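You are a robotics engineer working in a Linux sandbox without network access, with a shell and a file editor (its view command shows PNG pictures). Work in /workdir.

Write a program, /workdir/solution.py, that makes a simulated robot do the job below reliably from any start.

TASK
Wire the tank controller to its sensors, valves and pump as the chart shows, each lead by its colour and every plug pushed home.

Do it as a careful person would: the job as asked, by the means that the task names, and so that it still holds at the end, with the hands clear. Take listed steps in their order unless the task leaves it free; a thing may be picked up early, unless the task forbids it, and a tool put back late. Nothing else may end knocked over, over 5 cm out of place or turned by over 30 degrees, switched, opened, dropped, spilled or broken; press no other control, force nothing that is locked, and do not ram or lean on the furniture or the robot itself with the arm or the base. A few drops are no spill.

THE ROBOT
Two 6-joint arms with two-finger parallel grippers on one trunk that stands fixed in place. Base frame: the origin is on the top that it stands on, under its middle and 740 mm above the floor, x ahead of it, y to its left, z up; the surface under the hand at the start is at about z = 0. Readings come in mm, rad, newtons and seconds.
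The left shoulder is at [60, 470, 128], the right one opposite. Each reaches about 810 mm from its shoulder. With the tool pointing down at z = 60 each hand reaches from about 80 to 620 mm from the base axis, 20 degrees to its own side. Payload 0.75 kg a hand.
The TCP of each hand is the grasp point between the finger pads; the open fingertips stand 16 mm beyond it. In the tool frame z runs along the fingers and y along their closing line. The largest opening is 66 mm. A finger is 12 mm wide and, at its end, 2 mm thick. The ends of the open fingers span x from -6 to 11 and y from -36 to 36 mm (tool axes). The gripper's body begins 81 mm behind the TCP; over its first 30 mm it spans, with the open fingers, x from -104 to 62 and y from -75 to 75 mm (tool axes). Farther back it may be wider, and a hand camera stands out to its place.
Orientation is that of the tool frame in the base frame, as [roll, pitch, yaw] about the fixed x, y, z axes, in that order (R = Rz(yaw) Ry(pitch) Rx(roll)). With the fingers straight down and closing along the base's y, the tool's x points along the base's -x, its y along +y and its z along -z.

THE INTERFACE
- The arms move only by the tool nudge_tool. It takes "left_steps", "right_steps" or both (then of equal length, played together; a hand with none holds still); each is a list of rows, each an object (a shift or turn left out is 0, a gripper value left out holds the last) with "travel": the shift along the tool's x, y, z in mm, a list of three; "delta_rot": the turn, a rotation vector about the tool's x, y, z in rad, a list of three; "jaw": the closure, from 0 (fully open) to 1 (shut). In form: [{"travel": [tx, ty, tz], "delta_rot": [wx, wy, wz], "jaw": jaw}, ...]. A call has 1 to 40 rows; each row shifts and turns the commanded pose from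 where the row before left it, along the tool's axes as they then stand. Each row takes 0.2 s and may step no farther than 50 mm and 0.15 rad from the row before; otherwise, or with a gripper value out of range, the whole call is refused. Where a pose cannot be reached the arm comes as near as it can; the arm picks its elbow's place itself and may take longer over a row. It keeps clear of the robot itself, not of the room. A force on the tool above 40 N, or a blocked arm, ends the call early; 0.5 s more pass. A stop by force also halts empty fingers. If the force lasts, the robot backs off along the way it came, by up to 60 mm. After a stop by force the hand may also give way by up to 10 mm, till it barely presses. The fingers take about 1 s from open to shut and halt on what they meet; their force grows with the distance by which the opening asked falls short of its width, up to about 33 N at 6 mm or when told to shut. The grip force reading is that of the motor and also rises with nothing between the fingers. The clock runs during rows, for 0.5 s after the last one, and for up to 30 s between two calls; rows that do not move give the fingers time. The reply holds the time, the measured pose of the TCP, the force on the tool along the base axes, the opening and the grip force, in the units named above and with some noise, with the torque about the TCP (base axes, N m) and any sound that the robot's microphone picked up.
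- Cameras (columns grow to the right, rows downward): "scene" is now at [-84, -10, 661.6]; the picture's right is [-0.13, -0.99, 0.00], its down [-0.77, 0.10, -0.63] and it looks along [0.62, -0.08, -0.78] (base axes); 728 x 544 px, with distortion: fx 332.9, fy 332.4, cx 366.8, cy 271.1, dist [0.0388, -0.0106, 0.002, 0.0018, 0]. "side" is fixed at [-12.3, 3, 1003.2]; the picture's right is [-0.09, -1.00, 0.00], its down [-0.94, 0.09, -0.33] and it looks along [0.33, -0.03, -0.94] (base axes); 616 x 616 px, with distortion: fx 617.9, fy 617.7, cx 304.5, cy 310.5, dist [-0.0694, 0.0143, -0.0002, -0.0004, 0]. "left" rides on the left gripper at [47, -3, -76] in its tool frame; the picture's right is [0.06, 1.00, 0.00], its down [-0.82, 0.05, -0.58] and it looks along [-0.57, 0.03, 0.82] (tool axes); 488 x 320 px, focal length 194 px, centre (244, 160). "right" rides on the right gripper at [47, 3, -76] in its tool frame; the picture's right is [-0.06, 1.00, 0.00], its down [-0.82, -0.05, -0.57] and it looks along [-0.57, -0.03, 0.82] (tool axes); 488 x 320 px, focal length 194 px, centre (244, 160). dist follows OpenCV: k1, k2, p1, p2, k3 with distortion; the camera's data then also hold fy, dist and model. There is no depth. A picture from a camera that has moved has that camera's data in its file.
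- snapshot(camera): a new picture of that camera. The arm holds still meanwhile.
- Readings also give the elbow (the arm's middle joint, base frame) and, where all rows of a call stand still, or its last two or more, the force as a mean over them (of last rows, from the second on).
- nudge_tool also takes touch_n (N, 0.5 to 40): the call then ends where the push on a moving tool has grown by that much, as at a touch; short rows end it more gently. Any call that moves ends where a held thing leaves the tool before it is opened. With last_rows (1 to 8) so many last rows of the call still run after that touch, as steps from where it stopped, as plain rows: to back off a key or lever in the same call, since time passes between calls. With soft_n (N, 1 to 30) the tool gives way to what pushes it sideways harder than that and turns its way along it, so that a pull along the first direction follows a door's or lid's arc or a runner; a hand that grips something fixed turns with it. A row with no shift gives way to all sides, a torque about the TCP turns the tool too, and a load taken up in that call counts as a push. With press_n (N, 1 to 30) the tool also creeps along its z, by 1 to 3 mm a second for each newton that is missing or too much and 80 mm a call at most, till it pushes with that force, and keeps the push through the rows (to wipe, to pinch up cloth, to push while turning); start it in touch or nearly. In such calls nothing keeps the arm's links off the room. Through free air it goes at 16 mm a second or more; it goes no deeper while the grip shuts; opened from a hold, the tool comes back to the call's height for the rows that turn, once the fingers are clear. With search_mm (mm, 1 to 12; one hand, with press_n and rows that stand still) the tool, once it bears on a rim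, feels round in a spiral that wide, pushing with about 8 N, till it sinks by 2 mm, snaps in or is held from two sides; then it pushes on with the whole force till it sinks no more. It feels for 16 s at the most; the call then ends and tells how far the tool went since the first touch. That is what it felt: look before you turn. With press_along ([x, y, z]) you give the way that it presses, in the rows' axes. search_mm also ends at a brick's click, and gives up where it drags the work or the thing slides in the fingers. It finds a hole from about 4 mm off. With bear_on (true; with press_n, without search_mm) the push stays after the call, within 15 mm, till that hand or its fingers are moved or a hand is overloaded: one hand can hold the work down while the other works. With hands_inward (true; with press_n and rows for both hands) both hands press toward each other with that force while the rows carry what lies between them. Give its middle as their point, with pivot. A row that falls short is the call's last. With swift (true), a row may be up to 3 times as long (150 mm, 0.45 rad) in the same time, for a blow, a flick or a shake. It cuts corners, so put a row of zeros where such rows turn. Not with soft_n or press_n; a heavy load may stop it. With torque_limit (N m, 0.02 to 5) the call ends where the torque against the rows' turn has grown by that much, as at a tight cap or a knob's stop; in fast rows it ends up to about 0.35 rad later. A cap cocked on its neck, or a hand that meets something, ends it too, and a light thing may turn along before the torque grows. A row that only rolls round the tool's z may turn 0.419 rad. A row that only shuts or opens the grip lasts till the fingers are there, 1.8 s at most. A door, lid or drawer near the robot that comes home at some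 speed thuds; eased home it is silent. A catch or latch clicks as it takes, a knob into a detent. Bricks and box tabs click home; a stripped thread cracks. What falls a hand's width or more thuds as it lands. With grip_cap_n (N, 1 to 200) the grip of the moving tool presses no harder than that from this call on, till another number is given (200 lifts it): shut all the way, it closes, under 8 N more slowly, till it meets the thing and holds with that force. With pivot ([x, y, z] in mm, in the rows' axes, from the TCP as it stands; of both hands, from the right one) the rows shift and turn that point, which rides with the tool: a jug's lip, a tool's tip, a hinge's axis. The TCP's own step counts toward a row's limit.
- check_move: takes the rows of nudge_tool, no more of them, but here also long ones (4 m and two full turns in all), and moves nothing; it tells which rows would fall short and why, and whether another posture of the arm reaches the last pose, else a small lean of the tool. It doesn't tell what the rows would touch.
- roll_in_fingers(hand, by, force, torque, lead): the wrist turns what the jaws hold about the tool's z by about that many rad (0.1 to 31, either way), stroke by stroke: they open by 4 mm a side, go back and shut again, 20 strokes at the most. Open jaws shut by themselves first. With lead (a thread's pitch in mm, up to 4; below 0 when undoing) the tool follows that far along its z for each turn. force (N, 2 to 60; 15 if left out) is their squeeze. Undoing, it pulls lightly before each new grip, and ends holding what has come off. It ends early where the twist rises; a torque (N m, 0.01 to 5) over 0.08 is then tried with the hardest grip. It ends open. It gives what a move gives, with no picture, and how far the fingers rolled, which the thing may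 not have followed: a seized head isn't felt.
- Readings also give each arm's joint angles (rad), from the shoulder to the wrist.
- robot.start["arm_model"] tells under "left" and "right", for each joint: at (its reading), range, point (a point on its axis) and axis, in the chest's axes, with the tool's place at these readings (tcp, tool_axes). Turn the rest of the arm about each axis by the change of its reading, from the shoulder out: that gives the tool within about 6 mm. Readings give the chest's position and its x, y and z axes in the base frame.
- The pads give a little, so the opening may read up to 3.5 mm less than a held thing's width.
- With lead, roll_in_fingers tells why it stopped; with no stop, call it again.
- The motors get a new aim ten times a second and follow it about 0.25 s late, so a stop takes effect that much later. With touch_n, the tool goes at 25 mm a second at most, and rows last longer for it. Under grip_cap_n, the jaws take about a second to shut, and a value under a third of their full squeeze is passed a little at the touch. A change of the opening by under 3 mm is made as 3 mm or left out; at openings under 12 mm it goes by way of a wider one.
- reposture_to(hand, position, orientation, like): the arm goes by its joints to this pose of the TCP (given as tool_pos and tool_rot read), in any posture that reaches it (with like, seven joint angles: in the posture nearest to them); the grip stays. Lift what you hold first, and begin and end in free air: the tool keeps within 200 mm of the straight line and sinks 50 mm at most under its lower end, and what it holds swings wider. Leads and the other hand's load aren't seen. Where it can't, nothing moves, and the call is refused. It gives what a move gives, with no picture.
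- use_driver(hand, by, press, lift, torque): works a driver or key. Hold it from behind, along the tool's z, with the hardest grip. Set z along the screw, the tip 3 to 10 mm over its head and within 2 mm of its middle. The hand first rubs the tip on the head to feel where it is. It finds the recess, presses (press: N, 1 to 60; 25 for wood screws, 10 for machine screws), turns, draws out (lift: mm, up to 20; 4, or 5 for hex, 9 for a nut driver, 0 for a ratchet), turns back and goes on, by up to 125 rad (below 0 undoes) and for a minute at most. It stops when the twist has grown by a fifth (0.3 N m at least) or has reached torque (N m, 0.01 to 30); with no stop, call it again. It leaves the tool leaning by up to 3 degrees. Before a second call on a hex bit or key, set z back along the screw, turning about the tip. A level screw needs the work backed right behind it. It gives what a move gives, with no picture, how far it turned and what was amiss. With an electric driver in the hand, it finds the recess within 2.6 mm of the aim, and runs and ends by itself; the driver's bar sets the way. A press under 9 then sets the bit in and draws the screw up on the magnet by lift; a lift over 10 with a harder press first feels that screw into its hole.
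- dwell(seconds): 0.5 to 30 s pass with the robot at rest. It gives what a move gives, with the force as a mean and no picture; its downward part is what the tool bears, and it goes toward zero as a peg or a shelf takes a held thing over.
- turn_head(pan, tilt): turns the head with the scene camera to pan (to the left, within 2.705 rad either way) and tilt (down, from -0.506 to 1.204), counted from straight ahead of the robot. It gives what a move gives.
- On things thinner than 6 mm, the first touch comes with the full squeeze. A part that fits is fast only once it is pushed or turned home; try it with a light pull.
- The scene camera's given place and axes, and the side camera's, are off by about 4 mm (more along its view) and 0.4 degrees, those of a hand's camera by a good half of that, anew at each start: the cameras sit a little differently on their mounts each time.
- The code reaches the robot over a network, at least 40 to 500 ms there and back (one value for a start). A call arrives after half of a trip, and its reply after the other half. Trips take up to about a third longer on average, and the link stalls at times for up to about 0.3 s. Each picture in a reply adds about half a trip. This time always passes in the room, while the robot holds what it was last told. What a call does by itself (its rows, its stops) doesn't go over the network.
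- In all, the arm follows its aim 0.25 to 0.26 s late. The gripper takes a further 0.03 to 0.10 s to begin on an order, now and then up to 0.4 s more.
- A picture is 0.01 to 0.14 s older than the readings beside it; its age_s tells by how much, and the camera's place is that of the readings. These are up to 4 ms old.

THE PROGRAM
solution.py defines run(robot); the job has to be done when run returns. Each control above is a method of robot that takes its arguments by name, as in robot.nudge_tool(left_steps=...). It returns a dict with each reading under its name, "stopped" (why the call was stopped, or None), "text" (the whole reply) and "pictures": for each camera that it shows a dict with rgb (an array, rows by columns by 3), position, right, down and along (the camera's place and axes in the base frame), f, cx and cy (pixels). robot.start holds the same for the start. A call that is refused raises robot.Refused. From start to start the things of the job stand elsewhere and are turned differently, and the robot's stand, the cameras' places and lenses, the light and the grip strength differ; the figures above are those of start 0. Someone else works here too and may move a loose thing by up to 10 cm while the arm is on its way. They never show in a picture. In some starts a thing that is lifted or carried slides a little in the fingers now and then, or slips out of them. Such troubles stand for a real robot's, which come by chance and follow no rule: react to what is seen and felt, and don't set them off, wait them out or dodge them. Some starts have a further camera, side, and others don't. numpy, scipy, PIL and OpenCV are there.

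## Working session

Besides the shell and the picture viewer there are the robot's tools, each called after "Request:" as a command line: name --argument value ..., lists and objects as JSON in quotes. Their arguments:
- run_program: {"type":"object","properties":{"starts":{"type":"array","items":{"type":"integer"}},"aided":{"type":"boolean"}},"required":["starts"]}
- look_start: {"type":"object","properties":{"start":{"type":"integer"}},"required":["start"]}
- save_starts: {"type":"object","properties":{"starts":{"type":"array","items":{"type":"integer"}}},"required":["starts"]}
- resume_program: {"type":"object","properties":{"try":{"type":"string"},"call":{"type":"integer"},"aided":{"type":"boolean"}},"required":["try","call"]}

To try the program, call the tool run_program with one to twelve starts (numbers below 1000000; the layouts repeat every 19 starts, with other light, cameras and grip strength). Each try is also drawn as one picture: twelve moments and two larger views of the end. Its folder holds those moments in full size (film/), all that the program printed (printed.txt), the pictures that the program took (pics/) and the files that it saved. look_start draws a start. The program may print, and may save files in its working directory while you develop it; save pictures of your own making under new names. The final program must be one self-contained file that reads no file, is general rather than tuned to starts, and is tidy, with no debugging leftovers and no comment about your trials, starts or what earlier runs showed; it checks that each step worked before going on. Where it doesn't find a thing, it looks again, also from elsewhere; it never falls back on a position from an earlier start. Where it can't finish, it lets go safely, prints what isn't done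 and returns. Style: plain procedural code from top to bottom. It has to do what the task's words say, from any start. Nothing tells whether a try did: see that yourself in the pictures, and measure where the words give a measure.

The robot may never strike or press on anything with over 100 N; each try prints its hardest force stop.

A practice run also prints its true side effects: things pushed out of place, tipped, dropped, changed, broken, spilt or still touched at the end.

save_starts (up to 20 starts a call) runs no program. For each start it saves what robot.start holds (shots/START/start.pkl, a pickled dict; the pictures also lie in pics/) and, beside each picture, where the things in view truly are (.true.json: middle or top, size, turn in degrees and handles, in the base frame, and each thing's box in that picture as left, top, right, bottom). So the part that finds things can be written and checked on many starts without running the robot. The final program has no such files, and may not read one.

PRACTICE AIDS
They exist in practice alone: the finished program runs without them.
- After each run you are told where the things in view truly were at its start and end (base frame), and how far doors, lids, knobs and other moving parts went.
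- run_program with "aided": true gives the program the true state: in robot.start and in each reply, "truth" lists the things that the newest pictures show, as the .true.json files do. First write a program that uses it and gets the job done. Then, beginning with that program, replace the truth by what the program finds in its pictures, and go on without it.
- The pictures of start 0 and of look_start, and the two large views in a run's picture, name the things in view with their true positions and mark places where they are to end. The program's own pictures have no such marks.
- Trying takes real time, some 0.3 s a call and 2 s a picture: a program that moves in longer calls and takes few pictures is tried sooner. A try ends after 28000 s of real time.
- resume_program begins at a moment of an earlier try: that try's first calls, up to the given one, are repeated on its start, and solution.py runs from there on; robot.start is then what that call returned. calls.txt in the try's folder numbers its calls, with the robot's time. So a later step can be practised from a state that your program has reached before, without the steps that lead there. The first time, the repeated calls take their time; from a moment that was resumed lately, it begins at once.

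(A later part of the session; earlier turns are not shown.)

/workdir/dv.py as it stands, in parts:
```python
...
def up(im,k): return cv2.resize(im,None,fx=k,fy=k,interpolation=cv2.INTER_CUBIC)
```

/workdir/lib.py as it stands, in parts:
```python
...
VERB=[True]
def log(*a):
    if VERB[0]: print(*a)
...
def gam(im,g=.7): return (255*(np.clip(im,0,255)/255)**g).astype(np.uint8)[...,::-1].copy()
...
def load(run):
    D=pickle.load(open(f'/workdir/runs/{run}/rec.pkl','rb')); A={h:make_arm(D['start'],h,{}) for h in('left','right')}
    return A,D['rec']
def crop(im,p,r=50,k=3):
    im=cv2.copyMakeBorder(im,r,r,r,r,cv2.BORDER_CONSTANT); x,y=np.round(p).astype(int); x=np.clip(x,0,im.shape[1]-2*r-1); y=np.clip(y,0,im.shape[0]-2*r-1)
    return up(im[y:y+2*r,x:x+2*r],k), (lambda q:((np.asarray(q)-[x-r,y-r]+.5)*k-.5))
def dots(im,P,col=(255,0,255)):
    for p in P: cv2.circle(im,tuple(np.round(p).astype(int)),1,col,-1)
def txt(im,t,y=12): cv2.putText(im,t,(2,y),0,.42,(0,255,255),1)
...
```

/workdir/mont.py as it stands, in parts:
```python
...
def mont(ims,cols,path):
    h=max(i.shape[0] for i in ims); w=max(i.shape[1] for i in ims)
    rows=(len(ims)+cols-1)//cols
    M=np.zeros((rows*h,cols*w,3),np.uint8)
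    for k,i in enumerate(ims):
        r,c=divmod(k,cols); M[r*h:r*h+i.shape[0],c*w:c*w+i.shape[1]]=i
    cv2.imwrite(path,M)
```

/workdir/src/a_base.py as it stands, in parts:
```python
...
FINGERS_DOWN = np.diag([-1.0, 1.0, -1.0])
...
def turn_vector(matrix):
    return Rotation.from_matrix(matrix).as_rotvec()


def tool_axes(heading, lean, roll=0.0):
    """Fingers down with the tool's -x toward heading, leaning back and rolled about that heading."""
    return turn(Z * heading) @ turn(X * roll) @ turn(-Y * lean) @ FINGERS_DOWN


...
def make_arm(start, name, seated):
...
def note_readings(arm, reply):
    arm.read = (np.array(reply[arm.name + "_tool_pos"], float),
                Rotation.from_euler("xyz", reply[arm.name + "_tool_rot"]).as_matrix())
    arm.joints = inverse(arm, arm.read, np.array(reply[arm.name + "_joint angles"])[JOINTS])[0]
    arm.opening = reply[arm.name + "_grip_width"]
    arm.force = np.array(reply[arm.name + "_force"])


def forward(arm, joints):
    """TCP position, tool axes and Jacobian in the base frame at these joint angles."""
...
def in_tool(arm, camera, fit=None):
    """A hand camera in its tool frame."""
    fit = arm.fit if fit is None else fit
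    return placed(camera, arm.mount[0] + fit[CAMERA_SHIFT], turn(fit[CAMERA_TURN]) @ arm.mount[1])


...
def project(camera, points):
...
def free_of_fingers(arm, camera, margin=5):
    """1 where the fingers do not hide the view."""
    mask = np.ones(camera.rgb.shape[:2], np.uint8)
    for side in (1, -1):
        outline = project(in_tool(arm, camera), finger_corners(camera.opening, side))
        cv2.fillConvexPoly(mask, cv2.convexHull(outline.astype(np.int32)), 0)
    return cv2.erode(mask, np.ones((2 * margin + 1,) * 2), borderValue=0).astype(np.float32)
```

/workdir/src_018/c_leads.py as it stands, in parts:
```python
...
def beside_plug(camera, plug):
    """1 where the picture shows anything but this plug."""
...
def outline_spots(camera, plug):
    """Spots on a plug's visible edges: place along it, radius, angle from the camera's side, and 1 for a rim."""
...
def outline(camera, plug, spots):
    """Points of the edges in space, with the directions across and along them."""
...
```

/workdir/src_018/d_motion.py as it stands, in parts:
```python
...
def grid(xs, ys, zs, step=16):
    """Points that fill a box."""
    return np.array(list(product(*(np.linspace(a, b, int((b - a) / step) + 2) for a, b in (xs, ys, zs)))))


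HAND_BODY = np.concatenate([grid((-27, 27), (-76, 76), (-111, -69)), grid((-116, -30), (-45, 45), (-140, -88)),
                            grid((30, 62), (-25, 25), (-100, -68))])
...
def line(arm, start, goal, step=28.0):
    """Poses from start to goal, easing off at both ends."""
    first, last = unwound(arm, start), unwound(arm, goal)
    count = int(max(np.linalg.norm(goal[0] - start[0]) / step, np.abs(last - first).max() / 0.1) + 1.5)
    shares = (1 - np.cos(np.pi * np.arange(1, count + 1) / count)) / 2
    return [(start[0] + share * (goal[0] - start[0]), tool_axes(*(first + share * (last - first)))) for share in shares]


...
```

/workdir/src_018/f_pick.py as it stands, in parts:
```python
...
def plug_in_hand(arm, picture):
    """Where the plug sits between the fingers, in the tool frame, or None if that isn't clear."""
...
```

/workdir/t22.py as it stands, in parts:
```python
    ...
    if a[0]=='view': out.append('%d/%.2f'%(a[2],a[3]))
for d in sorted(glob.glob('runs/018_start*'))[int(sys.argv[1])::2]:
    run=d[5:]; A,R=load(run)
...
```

```bash
cd /workdir; cat > t23.py <<'EOF'
exec(open('lib.py').read())
L=[]
for d in sorted(glob.glob('runs/01[68]_start*')):
    run=d[5:]; A,R=load(run)
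    for r in R:
        if r['kind']=='move':
            a=A[r['arm']]; p,ax,_=forward(a,r['joints']); P=p+HAND_BODY@ax.T
            dist=np.linalg.norm(P[:,:2]-a.points[0,:2],axis=1); k=dist.argmin()
            p2,ax2,_=forward(a,r['path'][-1]); P2=p2+HAND_BODY@ax2.T; d2=np.linalg.norm(P2[:,:2]-a.points[0,:2],axis=1).min()
            err=np.linalg.norm(p-p2)
            L.append((dist[k],P[k,2],run,r['t'],r['arm'],p,r['joints'],err,d2,p2,r['path'][-1]))
L.sort(key=lambda l:l[0])
print('good');n=0
for l in L:
    if l[7]<6 and n<14: n+=1; print('%.0f z%.0f'%l[:2],l[2],'%.0f'%l[3],l[4][0],l[5].round(),l[6],'%.0f'%l[7])
print('bad')
for l in L:
    if l[7]>8 and (l[2]!='018_start10' or l[3]<410): print('%.0f z%.0f'%l[:2],l[2],'%.0f'%l[3],l[4][0],l[5].round(),l[6],'%.0f'%l[7],'goal %.0f'%l[8],l[9].round(),l[10])
EOF
python3 t23.py; grep -n "TEXT" runs/018_start10/log.txt | grep -v snap | head -4 | cut -c1-250
```

```text
good
76 z178 018_start10 492 l [211. 475. 104.] [ 0.31 -0.57  2.54 -0.27  1.29  2.03] 2
76 z174 018_start10 417 l [211. 479. 104.] [ 0.29 -0.57  2.55 -0.27  1.29  2.01] 2
76 z174 018_start10 1096 l [211. 482. 103.] [ 0.27 -0.58  2.55 -0.27  1.29  1.99] 2
76 z195 018_start10 379 l [212. 477. 107.] [ 0.3  -0.58  2.54 -0.27  1.3   2.01] 1
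76 z182 018_start10 547 l [211. 477. 107.] [ 0.3  -0.58  2.53 -0.27  1.31  2.01] 2
76 z193 018_start10 780 l [211. 478. 105.] [ 0.29 -0.58  2.54 -0.27  1.29  2.01] 1
76 z175 018_start10 1041 l [211. 482. 104.] [ 0.27 -0.58  2.55 -0.27  1.29  1.98] 2
76 z175 018_start10 1144 l [211. 478. 104.] [ 0.29 -0.57  2.54 -0.27  1.29  2.01] 1
76 z175 018_start10 818 l [211. 479. 103.] [ 0.29 -0.57  2.55 -0.27  1.29  2.  ] 2
77 z179 018_start10 966 l [211. 474. 104.] [ 0.32 -0.56  2.54 -0.27  1.3   2.03] 2
77 z179 018_start10 799 l [211. 475. 104.] [ 0.32 -0.56  2.54 -0.27  1.3   2.03] 2
77 z175 018_start10 398 l [211. 481. 104.] [ 0.28 -0.58  2.55 -0.28  1.29  1.99] 1
77 z175 018_start10 873 l [211. 481. 104.] [ 0.27 -0.58  2.54 -0.27  1.29  1.99] 1
77 z175 018_start10 510 l [211. 482. 104.] [ 0.27 -0.58  2.55 -0.27  1.29  1.98] 2
bad
75 z135 018_start10 404 l [209. 493.  67.] [ 0.21 -0.51  2.65 -0.3   1.12  1.98] 33 goal 77 [210. 499.  34.] [ 0.16 -0.41  2.71 -0.33  0.94  1.99]
75 z139 018_start10 385 l [209. 490.  68.] [ 0.22 -0.51  2.64 -0.29  1.12  2.  ] 30 goal 77 [210. 495.  39.] [ 0.18 -0.42  2.7  -0.32  0.97  2.01]
76 z139 018_start10 384 l [210. 489.  68.] [ 0.23 -0.51  2.64 -0.29  1.13  2.  ] 30 goal 77 [210. 495.  39.] [ 0.18 -0.42  2.7  -0.32  0.97  2.01]
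76 z139 018_start10 383 l [210. 488.  69.] [ 0.24 -0.51  2.64 -0.29  1.13  2.01] 31 goal 77 [210. 495.  39.] [ 0.18 -0.42  2.7  -0.32  0.97  2.01]
76 z135 018_start10 403 l [209. 492.  68.] [ 0.22 -0.51  2.64 -0.3   1.13  1.99] 34 goal 77 [210. 499.  34.] [ 0.16 -0.41  2.71 -0.33  0.94  1.99]
76 z156 018_start10 380 l [211. 483.  85.] [ 0.26 -0.55  2.6  -0.28  1.2   2.  ] 31 goal 77 [211. 491.  55.] [ 0.21 -0.47  2.67 -0.3   1.06  1.99]
77 z136 018_start10 402 l [211. 492.  68.] [ 0.21 -0.51  2.64 -0.3   1.12  1.98] 35 goal 77 [210. 499.  34.] [ 0.16 -0.41  2.71 -0.33  0.94  1.99]
77 z157 018_start10 400 l [211. 487.  86.] [ 0.24 -0.54  2.59 -0.28  1.21  1.98] 35 goal 77 [211. 495.  52.] [ 0.19 -0.47  2.68 -0.31  1.03  1.98]
85 z113 018_start10 288 l [213. 537.  52.] [-0.08 -0.45  2.66 -0.34  0.99  1.8 ] 19 goal 89 [216. 540.  34.] [-0.1  -0.37  2.69 -0.35  0.88  1.82]
86 z113 018_start10 287 l [214. 537.  53.] [-0.07 -0.45  2.66 -0.34  0.99  1.81] 20 goal 89 [216. 540.  34.] [-0.1  -0.37  2.69 -0.35  0.88  1.82]
86 z114 018_start10 324 l [214. 533.  53.] [-0.05 -0.44  2.66 -0.33  1.    1.82] 20 goal 89 [217. 536.  34.] [-0.08 -0.37  2.69 -0.35  0.89  1.85]
86 z112 018_start10 343 l [213. 540.  52.] [-0.09 -0.44  2.66 -0.34  0.98  1.79] 18 goal 89 [216. 542.  34.] [-0.12 -0.37  2.69 -0.36  0.88  1.81]
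86 z113 018_start10 269 l [214. 533.  53.] [-0.05 -0.44  2.66 -0.34  1.    1.84] 19 goal 89 [217. 536.  34.] [-0.08 -0.37  2.69 -0.35  0.89  1.85]
86 z114 018_start10 286 l [215. 536.  54.] [-0.07 -0.45  2.66 -0.33  0.99  1.81] 21 goal 89 [216. 540.  34.] [-0.1  -0.37  2.69 -0.35  0.88  1.82]
86 z113 018_start10 341 l [214. 539.  52.] [-0.09 -0.44  2.66 -0.34  0.98  1.8 ] 19 goal 89 [216. 542.  34.] [-0.12 -0.37  2.69 -0.36  0.88  1.81]
86 z114 018_start10 322 l [214. 531.  53.] [-0.05 -0.44  2.65 -0.33  1.    1.83] 20 goal 89 [217. 536.  34.] [-0.08 -0.37  2.69 -0.35  0.89  1.85]
86 z114 018_start10 323 l [214. 533.  53.] [-0.05 -0.44  2.65 -0.33  1.    1.83] 20 goal 89 [217. 536.  34.] [-0.08 -0.37  2.69 -0.35  0.89  1.85]
87 z113 018_start10 268 l [215. 533.  53.] [-0.05 -0.44  2.65 -0.33  1.    1.84] 20 goal 89 [217. 536.  34.] [-0.08 -0.37  2.69 -0.35  0.89  1.85]
87 z114 018_start10 340 l [215. 538.  53.] [-0.09 -0.44  2.65 -0.33  0.99  1.79] 20 goal 89 [216. 542.  34.] [-0.12 -0.37  2.69 -0.36  0.88  1.81]
87 z111 018_start10 251 l [215. 536.  51.] [-0.08 -0.44  2.66 -0.33  0.98  1.82] 18 goal 89 [216. 540.  34.] [-0.1  -0.37  2.69 -0.35  0.89  1.83]
88 z112 018_start10 250 l [215. 536.  52.] [-0.08 -0.44  2.66 -0.33  0.98  1.82] 19 goal 89 [216. 540.  34.] [-0.1  -0.37  2.69 -0.35  0.89  1.83]
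88 z114 018_start10 267 l [216. 532.  53.] [-0.05 -0.44  2.65 -0.33  0.99  1.83] 20 goal 89 [217. 536.  34.] [-0.08 -0.37  2.69 -0.35  0.89  1.85]
88 z132 018_start10 338 l [217. 533.  72.] [-0.05 -0.49  2.61 -0.31  1.08  1.79] 21 goal 89 [217. 538.  51.] [-0.09 -0.43  2.65 -0.33  0.97  1.8 ]
88 z136 018_start10 320 l [217. 527.  72.] [-0.02 -0.49  2.61 -0.3   1.09  1.82] 21 goal 89 [217. 531.  51.] [-0.05 -0.43  2.65 -0.33  0.98  1.84]
89 z113 018_start10 248 l [217. 535.  53.] [-0.07 -0.44  2.65 -0.33  0.99  1.82] 19 goal 89 [216. 540.  34.] [-0.1  -0.37  2.69 -0.35  0.89  1.83]
89 z137 018_start10 265 l [217. 527.  72.] [-0.02 -0.49  2.61 -0.31  1.09  1.82] 22 goal 89 [217. 532.  51.] [-0.05 -0.43  2.65 -0.33  0.98  1.83]
89 z133 018_start10 284 l [217. 532.  72.] [-0.05 -0.49  2.61 -0.31  1.09  1.8 ] 21 goal 89 [217. 535.  51.] [-0.07 -0.43  2.65 -0.33  0.98  1.83]
89 z131 018_start10 246 l [218. 530.  71.] [-0.04 -0.48  2.61 -0.31  1.08  1.81] 20 goal 89 [217. 535.  51.] [-0.07 -0.43  2.65 -0.33  0.98  1.82]
91 z132 018_start10 304 l [221. 509.  62.] [-0.09 -0.47  2.61 -0.14  1.03  1.72] 30 goal 90 [220. 509.  32.] [-0.1  -0.38  2.67 -0.14  0.88  1.73]
91 z133 018_start10 303 l [221. 508.  63.] [-0.09 -0.47  2.61 -0.13  1.04  1.73] 30 goal 90 [220. 509.  32.] [-0.1  -0.38  2.67 -0.14  0.88  1.73]
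91 z131 018_start10 305 l [221. 509.  61.] [-0.1  -0.46  2.61 -0.14  1.03  1.73] 29 goal 90 [220. 509.  32.] [-0.1  -0.38  2.67 -0.14  0.88  1.73]
117 z356 018_start5 508 r [ 240. -466.  257.] [-0.   -0.59  2.01  0.02  1.72  0.05] 23 goal 139 [ 260. -471.  267.] [ 0.01 -0.51  1.92 -0.01  1.74  0.02]
127 z229 018_start7 314 r [ 225. -317.   82.] [ 0.83 -0.3   2.4  -0.11  1.06  2.41] 52 goal 99 [ 193. -354.   64.] [ 0.82 -0.36  2.53 -0.1   1.09  2.36]
130 z336 018_start12 452 r [ 252. -468.  268.] [ 0.01 -0.54  1.94 -0.    1.75  0.03] 8 goal 138 [ 260. -469.  266.] [-0.01 -0.52  1.93  0.02  1.73 -0.03]
134 z392 018_start7 611 l [247. 533. 321.] [-0.31 -0.45  1.69 -0.01  1.94 -0.29] 83 goal 136 [256. 473. 264.] [ 0.   -0.51  1.93 -0.02  1.75  0.04]
139 z351 018_start10 257 l [259. 465. 281.] [ 0.04 -0.49  1.86 -0.01  1.8   0.03] 18 goal 137 [258. 472. 264.] [ 0.   -0.51  1.93 -0.01  1.74  0.01]
139 z398 018_start3 697 l [250. 546. 328.] [-0.4  -0.44  1.66  0.02  1.95 -0.38] 101 goal 139 [262. 468. 265.] [ 0.   -0.52  1.94  0.01  1.71  0.03]
139 z362 018_start10 391 l [259. 462. 292.] [ 0.05 -0.48  1.82 -0.01  1.84  0.05] 30 goal 137 [258. 472. 264.] [ 0.   -0.51  1.93 -0.01  1.74  0.01]
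140 z351 018_start10 276 l [260. 465. 281.] [ 0.04 -0.49  1.86 -0.01  1.8   0.03] 18 goal 137 [258. 472. 264.] [ 0.   -0.51  1.93 -0.01  1.74  0.01]
140 z352 018_start10 330 l [260. 466. 282.] [ 0.03 -0.49  1.85 -0.01  1.81  0.03] 19 goal 137 [258. 472. 264.] [ 0.   -0.51  1.93 -0.01  1.74  0.01]
141 z351 018_start10 294 l [260. 466. 282.] [ 0.03 -0.49  1.85 -0.01  1.8   0.02] 19 goal 137 [258. 472. 264.] [ 0.   -0.51  1.93 -0.01  1.74  0.01]
141 z352 018_start10 348 l [260. 467. 282.] [ 0.03 -0.48  1.85 -0.01  1.81  0.03] 19 goal 137 [258. 472. 264.] [ 0.   -0.51  1.93 -0.01  1.74  0.01]
141 z394 018_start6 577 l [249. 550. 323.] [-0.39 -0.43  1.67 -0.02  1.94 -0.41] 98 goal 137 [257. 474. 264.] [ 0.01 -0.51  1.94 -0.02  1.74 -0.02]
142 z360 018_start10 311 l [262. 469. 291.] [ 0.02 -0.48  1.82 -0.01  1.83  0.03] 28 goal 137 [258. 472. 264.] [ 0.   -0.51  1.93 -0.01  1.74  0.01]
142 z359 018_start12 483 r [ 269. -478.  260.] [-0.08 -0.51  1.94  0.04  1.68 -0.15] 14 goal 138 [ 260. -469.  266.] [-0.01 -0.52  1.93  0.02  1.73 -0.03]
145 z130 018_start7 317 r [ 236. -315.   26.] [ 0.81 -0.08  2.41 -0.13  0.91  2.41] 11 goal 138 [ 227. -317.   20.] [ 0.82 -0.07  2.44 -0.12  0.9   2.41]
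190 z239 018_start6 574 l [331. 427. 155.] [ 0.19 -0.39  2.23 -0.06  1.09  0.18] 96 goal 216 [339. 351.  97.] [ 0.49 -0.21  2.28 -0.18  0.86  0.56]
234 z241 018_start6 571 l [331. 306. 158.] [ 0.63 -0.23  2.07 -0.16  1.12  0.66] 97 goal 281 [340. 231.  97.] [ 0.82  0.02  2.02 -0.26  0.95  0.91]
255 z242 018_start3 694 l [369. 326. 159.] [ 0.49 -0.17  2.01 -0.09  1.09  0.55] 99 goal 305 [386. 248.  99.] [ 0.67  0.07  1.95 -0.19  0.91  0.81]
268 z233 018_start7 608 l [375. 314. 150.] [ 0.53 -0.11  1.98 -0.15  1.09  0.62] 81 goal 309 [390. 254.  96.] [ 0.67  0.09  1.93 -0.22  0.95  0.8 ]
290 z132 018_start12 473 r [ 322. -199.   28.] [ 0.74  0.23  1.99  0.14  0.87 -1.5 ] 13 goal 284 [ 318. -210.   22.] [ 0.73  0.23  2.01  0.14  0.88 -1.47]
294 z262 018_start6 568 l [328. 197. 159.] [ 0.89  0.01  1.81 -0.2   1.19  0.91] 97 goal 355 [341. 123.  97.] [ 1.    0.28  1.67 -0.27  1.08  1.07]
314 z261 018_start3 691 l [367. 207. 161.] [ 0.77  0.05  1.75 -0.15  1.16  0.86] 102 goal 377 [385. 128.  99.] [ 0.89  0.33  1.59 -0.22  1.06  1.01]
322 z141 018_start12 445 r [ 350. -187.   31.] [ 0.88  0.32  1.85 -0.27  0.97  1.9 ] 97 goal 268 [ 349. -284.   21.] [ 0.71  0.21  2.06 -0.29  0.94  1.92]
327 z261 018_start6 566 l [330. 151. 159.] [ 0.96  0.13  1.66 -0.21  1.23  0.99] 97 goal 391 [340.  77.  97.] [ 1.05  0.4   1.48 -0.27  1.16  1.11]
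331 z255 018_start7 605 l [375. 195. 152.] [ 0.8   0.13  1.68 -0.19  1.19  0.9 ] 83 goal 380 [390. 135.  96.] [ 0.88  0.35  1.56 -0.24  1.1   1.01]
352 z168 016_start16 325 l [279.  86.  64.] [ 1.13  0.33  1.7  -0.21  1.03  1.2 ] 11 goal 352 [269.  82.  62.] [ 1.15  0.33  1.7  -0.2   1.04  1.2 ]
354 z161 016_start16 252 l [302.  98.  57.] [ 1.11  0.35  1.7  -0.3   1.03  1.26] 30 goal 360 [282.  76.  64.] [ 1.16  0.35  1.68 -0.28  1.02  1.24]
356 z175 016_start16 329 l [265.  70.  74.] [ 1.17  0.32  1.68 -0.2   1.02  1.18] 14 goal 353 [269.  79.  65.] [ 1.16  0.33  1.69 -0.2   1.03  1.2 ]
356 z124 016_start16 327 l [284.  84.  21.] [ 1.12  0.41  1.73 -0.22  0.92  1.22] 8 goal 355 [277.  82.  18.] [ 1.14  0.41  1.74 -0.21  0.92  1.21]
360 z144 018_start11 119 l [250.  55.  29.] [ 1.19  0.62  1.34 -0.11  1.4   2.58] 25 goal 358 [227.  47.  26.] [ 1.24  0.62  1.35 -0.1   1.39  2.58]
361 z258 018_start6 564 l [329. 109. 154.] [ 1.02  0.26  1.5  -0.21  1.29  1.04] 97 goal 429 [340.  31.  97.] [ 1.1   0.54  1.25 -0.27  1.26  1.14]
367 z162 018_start5 497 r [ 343. -117.   59.] [ 0.99  0.4   1.61 -0.25  1.1   1.5 ] 15 goal 368 [ 332. -107.   62.] [ 1.02  0.4   1.6  -0.23  1.12  1.45]
368 z164 018_start5 503 r [ 341. -111.   65.] [ 1.01  0.39  1.61 -0.26  1.09  1.55] 9 goal 367 [ 347. -118.   65.] [ 0.99  0.39  1.6  -0.25  1.12  1.49]
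368 z150 016_start16 270 l [324.  92.  48.] [ 1.06  0.4   1.66 -0.29  0.99  1.2 ] 22 goal 372 [308.  77.  49.] [ 1.1   0.4   1.64 -0.27  0.99  1.18]
370 z146 016_start16 253 l [329.  97.  43.] [ 1.05  0.42  1.65 -0.29  1.    1.19] 25 goal 377 [317.  76.  49.] [ 1.09  0.42  1.63 -0.27  0.98  1.17]
370 z122 018_start5 499 r [ 352. -117.   21.] [ 0.98  0.47  1.64 -0.27  1.    1.51] 14 goal 370 [ 341. -110.   17.] [ 1.    0.47  1.64 -0.24  1.    1.46]
372 z152 016_start16 298 l [322.  88.  49.] [ 1.06  0.41  1.64 -0.26  1.    1.17] 17 goal 373 [309.  77.  50.] [ 1.1   0.41  1.63 -0.25  1.    1.17]
374 z153 016_start16 284 l [327.  88.  51.] [ 1.06  0.41  1.63 -0.26  1.    1.17] 17 goal 377 [315.  77.  50.] [ 1.08  0.42  1.62 -0.25  1.    1.16]
377 z145 016_start16 255 l [338.  96.  40.] [ 1.03  0.44  1.62 -0.26  1.01  1.15] 23 goal 384 [330.  77.  49.] [ 1.06  0.43  1.6  -0.26  0.99  1.14]
377 z153 016_start16 311 l [327.  86.  50.] [ 1.04  0.42  1.61 -0.21  1.02  1.14] 14 goal 379 [316.  77.  49.] [ 1.07  0.43  1.6  -0.21  1.02  1.12]
378 z145 016_start16 257 l [339.  96.  39.] [ 1.02  0.45  1.61 -0.25  1.02  1.15] 22 goal 387 [335.  77.  49.] [ 1.05  0.44  1.58 -0.26  1.    1.12]
379 z145 016_start16 258 l [339.  96.  39.] [ 1.02  0.45  1.61 -0.25  1.02  1.15] 22 goal 387 [335.  77.  49.] [ 1.05  0.44  1.58 -0.26  1.    1.12]
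379 z145 016_start16 260 l [338.  95.  40.] [ 1.02  0.44  1.61 -0.26  1.02  1.14] 21 goal 387 [335.  77.  49.] [ 1.05  0.44  1.58 -0.26  1.    1.12]
379 z145 016_start16 259 l [338.  95.  39.] [ 1.02  0.45  1.61 -0.25  1.02  1.14] 21 goal 387 [335.  77.  49.] [ 1.05  0.44  1.58 -0.26  1.    1.12]
379 z146 016_start16 261 l [338.  95.  41.] [ 1.03  0.44  1.61 -0.26  1.02  1.14] 20 goal 387 [335.  77.  49.] [ 1.05  0.44  1.58 -0.26  1.    1.12]
379 z146 016_start16 262 l [338.  95.  41.] [ 1.03  0.44  1.6  -0.26  1.02  1.14] 20 goal 387 [335.  77.  49.] [ 1.05  0.44  1.58 -0.26  1.    1.12]
380 z147 016_start16 263 l [338.  94.  42.] [ 1.03  0.44  1.6  -0.26  1.03  1.14] 19 goal 387 [335.  77.  49.] [ 1.05  0.44  1.58 -0.26  1.    1.12]
380 z149 016_start16 264 l [338.  93.  43.] [ 1.03  0.44  1.6  -0.26  1.03  1.14] 18 goal 387 [335.  77.  49.] [ 1.05  0.44  1.58 -0.26  1.    1.12]
381 z151 016_start16 272 l [339.  92.  46.] [ 1.03  0.44  1.59 -0.25  1.04  1.14] 18 goal 385 [330.  77.  50.] [ 1.06  0.44  1.58 -0.24  1.01  1.13]
382 z146 016_start16 266 l [338.  91.  41.] [ 1.03  0.45  1.59 -0.25  1.03  1.13] 16 goal 390 [340.  77.  49.] [ 1.04  0.45  1.57 -0.26  1.    1.11]
383 z154 016_start16 285 l [339.  88.  50.] [ 1.03  0.43  1.59 -0.25  1.03  1.13] 15 goal 385 [330.  77.  50.] [ 1.05  0.44  1.58 -0.24  1.01  1.13]
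383 z150 016_start16 273 l [339.  90.  45.] [ 1.02  0.45  1.58 -0.24  1.04  1.13] 14 goal 388 [335.  77.  50.] [ 1.04  0.45  1.57 -0.24  1.01  1.12]
383 z150 016_start16 274 l [339.  90.  46.] [ 1.03  0.45  1.58 -0.24  1.04  1.13] 14 goal 388 [335.  77.  50.] [ 1.04  0.45  1.57 -0.24  1.01  1.12]
383 z151 016_start16 275 l [339.  90.  46.] [ 1.03  0.45  1.58 -0.24  1.04  1.13] 14 goal 388 [335.  77.  50.] [ 1.04  0.45  1.57 -0.24  1.01  1.12]
383 z151 016_start16 276 l [339.  89.  46.] [ 1.03  0.45  1.58 -0.24  1.04  1.13] 13 goal 388 [335.  77.  50.] [ 1.04  0.45  1.57 -0.24  1.01  1.12]
384 z151 016_start16 277 l [338.  87.  47.] [ 1.03  0.45  1.58 -0.24  1.03  1.12] 11 goal 388 [335.  77.  50.] [ 1.04  0.45  1.57 -0.24  1.01  1.12]
384 z151 016_start16 277 l [338.  87.  47.] [ 1.03  0.45  1.58 -0.24  1.03  1.13] 11 goal 388 [335.  77.  50.] [ 1.04  0.45  1.57 -0.24  1.01  1.12]
384 z151 016_start16 278 l [339.  87.  47.] [ 1.03  0.45  1.58 -0.24  1.03  1.13] 11 goal 388 [335.  77.  50.] [ 1.04  0.45  1.57 -0.24  1.01  1.12]
385 z151 016_start16 279 l [339.  87.  47.] [ 1.03  0.45  1.58 -0.24  1.03  1.13] 11 goal 388 [335.  77.  50.] [ 1.04  0.45  1.57 -0.24  1.01  1.12]
385 z151 016_start16 287 l [339.  86.  47.] [ 1.03  0.45  1.58 -0.24  1.03  1.12] 11 goal 388 [335.  77.  50.] [ 1.04  0.45  1.57 -0.24  1.01  1.11]
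385 z151 016_start16 289 l [339.  86.  47.] [ 1.03  0.45  1.58 -0.24  1.03  1.12] 10 goal 388 [335.  77.  50.] [ 1.04  0.45  1.57 -0.24  1.01  1.11]
385 z152 016_start16 290 l [339.  86.  48.] [ 1.03  0.45  1.58 -0.24  1.03  1.12] 10 goal 388 [335.  77.  50.] [ 1.04  0.45  1.57 -0.24  1.01  1.11]
385 z152 016_start16 289 l [339.  86.  48.] [ 1.03  0.45  1.58 -0.24  1.03  1.12] 10 goal 388 [335.  77.  50.] [ 1.04  0.45  1.57 -0.24  1.01  1.11]
385 z151 016_start16 288 l [339.  86.  47.] [ 1.03  0.45  1.58 -0.24  1.03  1.12] 10 goal 388 [335.  77.  50.] [ 1.04  0.45  1.57 -0.24  1.01  1.11]
385 z151 016_start16 291 l [339.  86.  48.] [ 1.03  0.45  1.58 -0.24  1.03  1.12] 10 goal 388 [335.  77.  50.] [ 1.04  0.45  1.57 -0.24  1.01  1.11]
385 z152 016_start16 292 l [339.  86.  48.] [ 1.03  0.45  1.57 -0.24  1.03  1.12] 10 goal 388 [335.  77.  50.] [ 1.04  0.45  1.57 -0.24  1.01  1.11]
385 z152 016_start16 292 l [339.  86.  48.] [ 1.03  0.45  1.57 -0.24  1.03  1.12] 10 goal 388 [335.  77.  50.] [ 1.04  0.45  1.57 -0.24  1.01  1.11]
385 z154 016_start16 299 l [340.  88.  49.] [ 1.02  0.45  1.57 -0.21  1.05  1.09] 14 goal 388 [331.  77.  49.] [ 1.04  0.45  1.56 -0.21  1.03  1.09]
386 z151 016_start16 281 l [339.  86.  46.] [ 1.03  0.45  1.57 -0.24  1.04  1.12] 10 goal 391 [340.  77.  50.] [ 1.04  0.45  1.56 -0.24  1.02  1.11]
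386 z258 018_start3 688 l [361.  99. 156.] [ 0.96  0.33  1.38 -0.17  1.3   1.01] 100 goal 460 [385.  20.  99.] [ 1.02  0.64  1.07 -0.22  1.29  1.09]
386 z151 016_start16 294 l [339.  86.  46.] [ 1.03  0.45  1.57 -0.24  1.04  1.11] 10 goal 391 [340.  77.  50.] [ 1.03  0.45  1.56 -0.24  1.02  1.1 ]
387 z155 016_start16 312 l [340.  87.  50.] [ 1.01  0.45  1.56 -0.18  1.05  1.07] 13 goal 389 [332.  77.  49.] [ 1.03  0.45  1.55 -0.18  1.04  1.07]
388 z152 016_start16 301 l [340.  86.  46.] [ 1.02  0.46  1.56 -0.2   1.05  1.09] 10 goal 391 [337.  77.  49.] [ 1.03  0.46  1.55 -0.2   1.03  1.08]
388 z152 016_start16 302 l [340.  85.  46.] [ 1.02  0.46  1.56 -0.2   1.05  1.09] 9 goal 391 [337.  77.  49.] [ 1.03  0.46  1.55 -0.2   1.03  1.08]
388 z153 016_start16 306 l [339.  85.  48.] [ 1.02  0.46  1.56 -0.2   1.05  1.09] 8 goal 391 [337.  77.  49.] [ 1.03  0.46  1.55 -0.2   1.03  1.08]
388 z152 016_start16 302 l [340.  85.  47.] [ 1.02  0.46  1.55 -0.2   1.05  1.09] 9 goal 391 [337.  77.  49.] [ 1.03  0.46  1.55 -0.2   1.03  1.08]
388 z153 016_start16 305 l [339.  85.  47.] [ 1.02  0.46  1.55 -0.21  1.05  1.09] 8 goal 391 [337.  77.  49.] [ 1.03  0.46  1.55 -0.2   1.03  1.08]
388 z153 016_start16 305 l [340.  85.  48.] [ 1.02  0.46  1.55 -0.2   1.05  1.09] 8 goal 391 [337.  77.  49.] [ 1.03  0.46  1.55 -0.2   1.03  1.08]
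388 z152 016_start16 304 l [339.  85.  47.] [ 1.02  0.46  1.55 -0.21  1.05  1.09] 9 goal 391 [337.  77.  49.] [ 1.03  0.46  1.55 -0.2   1.03  1.08]
388 z152 016_start16 303 l [339.  85.  47.] [ 1.02  0.46  1.55 -0.21  1.05  1.09] 9 goal 391 [337.  77.  49.] [ 1.03  0.46  1.55 -0.2   1.03  1.08]
389 z152 016_start16 308 l [340.  85.  46.] [ 1.02  0.46  1.55 -0.21  1.05  1.08] 9 goal 394 [342.  77.  49.] [ 1.02  0.46  1.54 -0.2   1.04  1.07]
390 z153 016_start16 314 l [340.  85.  47.] [ 1.01  0.46  1.54 -0.18  1.06  1.07] 9 goal 392 [337.  77.  49.] [ 1.02  0.46  1.54 -0.18  1.05  1.06]
402 z255 018_start7 602 l [379.  94. 153.] [ 0.95  0.39  1.29 -0.21  1.34  1.04] 89 goal 461 [390.  27.  96.] [ 1.02  0.66  1.04 -0.24  1.34  1.09]
420 z133 018_start5 495 r [ 403. -109.   62.] [ 0.92  0.6   1.26 -0.28  1.35  1.31] 102 goal 459 [367. -15.  77.] [ 1.04  0.67  1.08 -0.19  1.3   1.1 ]
425 z162 018_start4 296 r [393. -87.  56.] [ 0.96  0.61  1.28 -0.29  1.27  1.36] 79 goal 450 [364. -17.  78.] [ 1.07  0.62  1.17 -0.25  1.21  1.16]
546 z127 018_start9 207 l [ 195. -156.   52.] [ 1.34  0.96  0.63  0.06  1.24 -0.42] 12 goal 543 [ 193. -151.   41.] [ 1.34  0.96  0.67  0.06  1.23 -0.42]
109: 246.4    TEXT ["left hand out of reach, approached as far as the arm can: row 2 (row 2: the arm would meet the robot's body; short by 6.0 mm and 0.0 rad)"]
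120: 264.9    TEXT ["left hand out of reach, approached as far as the arm can: row 2 (row 2: the arm would meet the robot's body; short by 8.0 mm and 0.0 rad)"]
131: 283.9    TEXT ["left hand out of reach, approached as far as the arm can: row 2 (row 2: the arm would meet the robot's body; short by 9.0 mm and 0.0 rad)"]
140: 302.9    TEXT ["left hand out of reach, approached as far as the arm can: row 1 (row 1: the arm would meet the robot's body; short by 13.0 mm and 0.0 rad)"]
```

```bash
cd /workdir; cat > t24.py <<'EOF'
exec(open('lib.py').read())
def edges_behind(arm,camera):
    tc=in_tool(arm,camera)
    own=np.ones(camera.rgb.shape[:2],np.float32); cv2.line(own,*[tuple(project(tc,arm.holding.centre-d*arm.holding.axis).astype(int)) for d in(10,45)],0,22)
    free=cv2.erode(free_of_fingers(arm,camera,1)*beside_plug(tc,arm.holding),np.ones((5,5)))*own
    im=cv2.GaussianBlur(np.log(camera.rgb+np.float32(8)),(0,0),1.4)
    g=(np.dstack([cv2.Sobel(im,-1,1,0),cv2.Sobel(im,-1,0,1)])**2).sum(2); g=g/(g+.25)
    Z=[]
    for ys in((-12,0),(0,12)):
        zone=np.zeros_like(own); cv2.fillConvexPoly(zone,cv2.convexHull(project(tc,grid((4,28),ys,(12,20))).astype(np.int32)),1); Z.append(zone*free)
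    return g,Z
ims=[]; L=[]
for d in sorted(glob.glob('runs/018_start*')):
    run=d[5:]; A,R=load(run)
    for i,r in enumerate(R):
        if r['kind']=='lifted':
            c=r['camera']; a=A[r['arm']]; a.fit=r['fit']; a.holding=r['holding']
            VERB[0]=False; a.holding=plug_in_hand(a,c) or a.holding
            g,Zs=edges_behind(a,c); E=[(g*z).sum() for z in Zs]; N=[z.sum() for z in Zs]
            n=[q for q in R[i:] if q['kind']=='hold' and q['t']<r['t']+9]
            E2=[(edges_behind(a,n[0]['camera'])[0]*z).sum() for z in Zs] if n else [-1,-1]
            L.append(E+N)
            if max(E)<90: continue
            p=project(in_tool(a,c),np.array([2.5,0,12.])); x,y=p.round().astype(int)
            im=gam(c.rgb); zone=Zs[0]+Zs[1]; m=np.dstack([zone*70,g*zone*255,g*zone*255]); m2=gam(n[0]['camera'].rgb) if n else im*0
            im=np.hstack([up(i[y-65:y+35,x-40:x+40].astype(np.uint8),1.3) for i in(im,m,m2)]); txt(im,'%s %d E%d,%d  %d,%d'%(run[9:],r['t'],*E,*E2)); ims.append(im)
mont(ims,5,'v/a.png'); print(len(ims)); L=np.array(L); print(np.sort(L[:,:2].ravel()).round()[::4]); print(np.percentile(L[:,2:],[0,10,50,90,100]))
EOF
python3 t24.py
```

```text
44
[  9.  12.  15.  16.  17.  17.  18.  19.  20.  21.  21.  21.  23.  23.  24.  25.  25.  26.  26.  26.  27.  28.  29.  30.  31.  32.  33.  33.  34.  36.  36.  37.  38.  41.  41.  42.  44.  47.  49.
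  51.  55.  56.  60.  65.  75. 100. 108. 143. 160. 192. 207. 227. 246. 264. 286. 319. 332. 381.]
[196.  384.1 526.  654.8 828. ]
```

View /workdir/v/a.png

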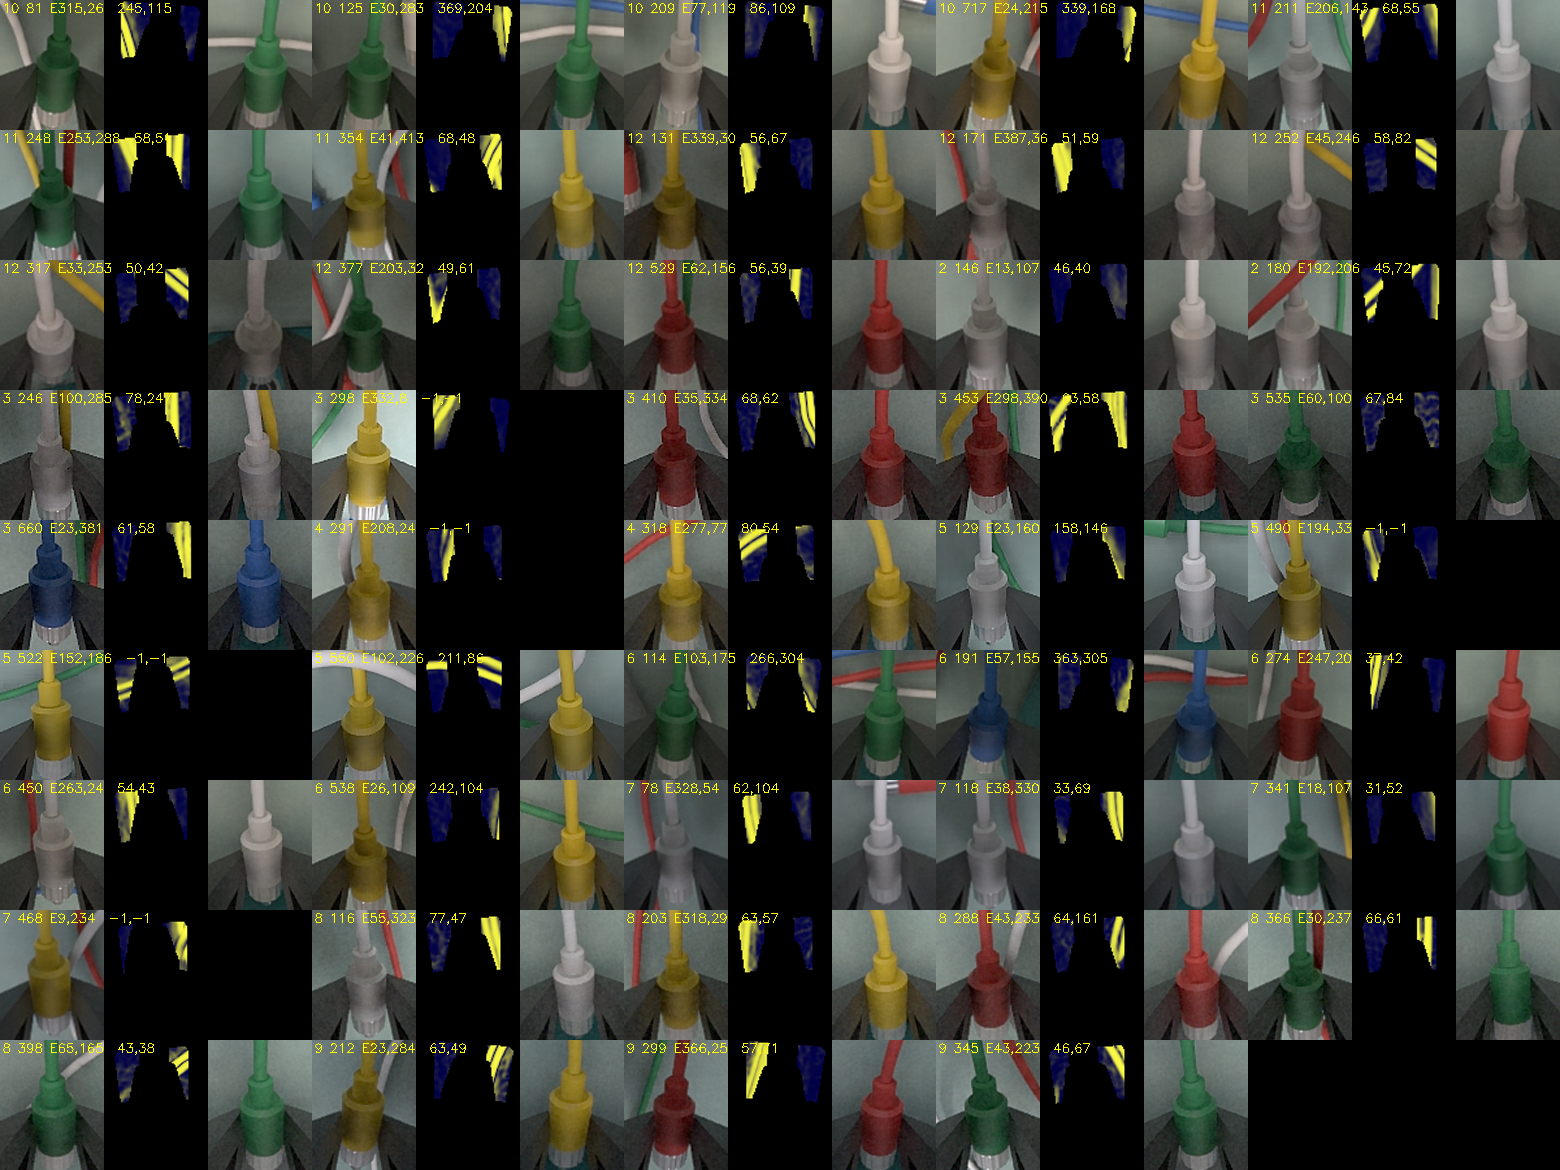

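```bash
cd /workdir; python3 summ.py 018 12 | cut -c1-420; grep -h "in hand" runs/018_start*/log.txt | sed 's/.*lean \([-0-9.]*\) .*score \S* \(\S*\) .*/\1 \2/' | awk '$2>0.7{printf "%d\n",$1}' | sort -n | uniq -c | tr '\n' ';'
```

```text
== 018_start12
  56 yel 6: w6.7 LAY
  82 yel 6: w13.7 h14/.87 h14/.88 s1 e(-0.0,0.5) 10>4.0 18>7.6 24>9.5* 24>9.5*
 120 yel 3: w13.4 h13/.90 h14/.94 s2 e(0.4,-0.7) 10>2.7 18>4.7 STOPb 24>8.3* STOPb 24>8.3*
 158 whi 9: w13.4 h15/.84 h15/.87 s4 e(0.0,0.1) 10>3.4 18>7.1* 18>7.2*
 196 whi 4: w13.4 h11/.81 h11/.97 s2 e(0.8,-0.7) 10>2.8 18>3.6 STOPb 24>4.4 STOPb 29>4.9 STOPb 34>6.5 MISS h7/.94 TROUBLE(the white plug has shifted in the fingers) LAY
 240 whi 4: w13.7 h25/.79 h25/.84 s2 e(0.5,-0.6) 10>0.5 MISS h24/.85 s1 e(0.7,-0.3) 10>0.8 MISS h23/.87 s1 e(0.7,-0.8) 10>0.7 MISS h21/.85 s2 e(0.9,0.2) 10>0.1 MISS h20/.84 s1 e(0.9,-0.4) 10>0.7 MISS TROUBLE(the white plug does not go into its socket) LAY
 306 whi 4: w13.9 h34/.87 h33/.88 s5 e(0.6,-1.1) 10>0.5 MISS h31/.84 s6 e(0.9,0.9) 10>1.3 MISS h32/.85 s2 e(0.5,0.2) 10>1.5 18>3.0 STOPb 24>7.4* 24>7.5*
 364 gre 7: w13.4 h14/.78 h14/.81 s2 e(0.2,-0.2) 10>3.4 18>5.2 24>9.3* 24>9.3*
 404 gre 0:
 405 gre 0:
 407 gre 0:
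 408 gre 0: TROUBLE(the green plug cannot be freed)
 415 gre 0:
 416 gre 0:
 418 gre 0:
 419 gre 0: TROUBLE(the green plug cannot be freed)
 426 gre 0:
 427 gre 0:
 429 gre 0:
 430 gre 0: FREE green right [ -60. -176. 2.5] [ -0. -130. 0.] PULL [ -70. -184. 2.5] [ -0. -130. 0.] 0.0 STOPf TROUBLE(the right arm met something)
 453 gre 0: FREE green right [ -94. -164. 2.5] [ -0. -60. 0.]  PULL [-102. -180. 2.5] [ -0. -60. 0.] 0.0 ["right hand out of reach, approached as far as the arm can:
 483 gre 0: w13.4 h14/.82 h14/.79 s1 e(0.1,0.2) 10>3.3 18>8.4* 18>8.6*
 517 red 8: w13.7 h14/.82 h14/.87 s1 e(0.3,0.3) 10>4.6 18>8.6* 18>8.9*
 552 red 2: w14.4 h12/.81 h8/.90 s6 e(0.5,-1.3) 10>2.4 18>5.3 STOPb 24>7.9* STOPb 24>7.9*
 595 blu 5: w13.4 h14/.88 h14/.82 s1 e(0.3,-0.2) 10>3.8 18>7.1 24>9.6* 24>9.7*
 632 blu 1: w13.4 h14/.88 h14/.91 s1 e(-0.0,-1.1) 10>3.6 18>7.7* 18>7.7*
 663 che 2:
 665 che 1:
 667 che 0:
 668 che 6:
 671 che 5:
 677 che 3:
 682 che 4:
 684 che 7: s1 e(-0.2,-0.5) 10>6.7 18>7.6 24>7.6 29>7.7 STOPb 34>8.8
 703 che 8:
 706 che 9:
      1 -7;      1 -1;      1 7;      3 8;      5 9;      2 10;      8 11;     10 12;     24 13;    126 14;     30 15;      6 16;      3 17;      1 18;      1 20;      1 21;      4 22;      1 23;      1 24;      2 25;      1 31;      1 32;      1 33;      1 34;
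```

```bash
cd /workdir; cat > t25.py <<'EOF'
exec(open('lib.py').read())
A,R=load('018_start12'); ims=[]
for r in R:
    if r['kind'] in('hold','miss','home') and 200<r['t']<362:
        c=r['camera']; a=A[r['arm']]; a.fit=r['fit']; tc=in_tool(a,c)
        im,f=crop(gam(c.rgb),project(tc,r['holding'].centre+15*r['holding'].axis),45,2)
        h=r['holding']; dots(im,f(project(tc,outline(tc,h,outline_spots(tc,h))[0])))
        tr=[x for x in r['truth'] or [] if 'white' in x.get('name','')]
        txt(im,'%s %.0f'%(r['kind'],r['t'])); ims.append(im)
mont(ims,8,'v/a.png')
EOF
python3 t25.py; awk '$1>255 && $1<272' runs/018_start12/log.txt | cut -c1-170
```

```text
 256.3   in hand [-0.6 -0.3  5.9] lean 25.6 yaw -1.2 score 0.64 0.84 tip [-25.1  -0.9  17.7]
 256.3   socket [ 0.5  0.2 -0.1] 39 1.0
 259.2   settle [-1.1 -0.  -1.3]
 260.0   settle [ 0.3  0.7 -0.3]
 261.2     entry [-2.6  0.5 -0.6] F [-5.6 -7.1  1.2] w 13.7 
 262.4     10N [ 0.5  0.4 -0.4] F [-15.2  -7.6   0.5] w 13.7 
 263.3   MISS
 264.8   in hand [-0.8 -0.2  6.2] lean 24.7 yaw 0.5 score 0.50 0.85 tip [-25.5  -0.   17.6]
 264.8   socket [ 0.3 -0.1  0.2] 44 1.0
 267.8   settle [-0.  -0.  -0.2]
 269.0     entry [-1.8  0.7 -0.3] F [-6.9 -7.5  1. ] w 13.4 
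 270.2     10N [ 0.8  0.6 -0.2] F [-14.7  -4.9   0.4] w 13.4 
 271.0   MISS
```

View /workdir/v/a.png

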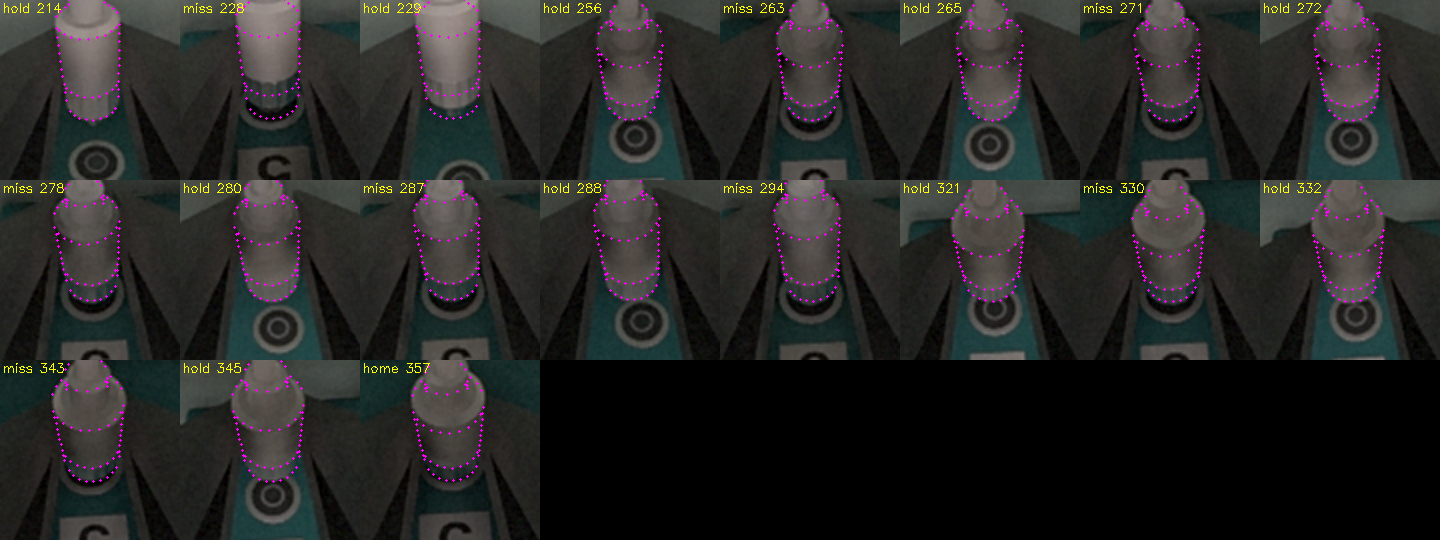

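```bash
cd /workdir; cp solution.py sol_018.py; cat src/a_base.py > solution.py; cat >> solution.py <<'EOF'

import pickle
def run(robot):
    arm=make_arm(robot.start,'left',{})
    home=(np.array([260,470,280.]),FINGERS_DOWN)
    note_readings(arm,robot.reposture_to(hand='left',position=home[0].tolist(),orientation=[np.pi,0,np.pi]))
    robot.reposture_to(hand='right',position=[260,-470,280],orientation=[np.pi,0,np.pi])
    rng=np.random.default_rng(0); out=[]
    for k in range(400):
        r,b=rng.uniform(110,210),rng.uniform(-1.6,1.0)
        if k>=320: r,b=rng.uniform(300,620),rng.uniform(-1.75,-1.2)
        p=np.array([60+r*np.cos(b),470+r*np.sin(b),20]); hd=b+rng.uniform(-2.7,2.7); lean=rng.uniform(0,.4); roll=rng.uniform(-.3,.3)
        poses=[(np.array([60+260*np.cos(b),470+260*np.sin(b),200]),tool_axes(b,0,0)),(np.array([60+260*np.cos(b),470+260*np.sin(b),200]),tool_axes(hd,lean,roll))]
        far=np.array([60+(r+70)*np.cos(b),470+(r+70)*np.sin(b),20]) if k<320 else p+[120,0,0]
        poses+=[(far+s*(p-far),tool_axes(hd,lean,roll)) for s in np.linspace(0,1,15)]
        rows=[]; cur=home
        for q in poses:
            rows.append(dict(travel=(cur[1].T@(q[0]-cur[0])).tolist(),delta_rot=turn_vector(cur[1].T@q[1]).tolist())); cur=q
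        try: t=robot.check_move(left_steps=rows)['text']
        except robot.Refused as e: t='REF '+str(e)
        out.append((poses,t))
        if k<4: print(t[:500])
    pickle.dump(out,open('cm.pkl','wb'))
EOF
```

```text
(no output)
```

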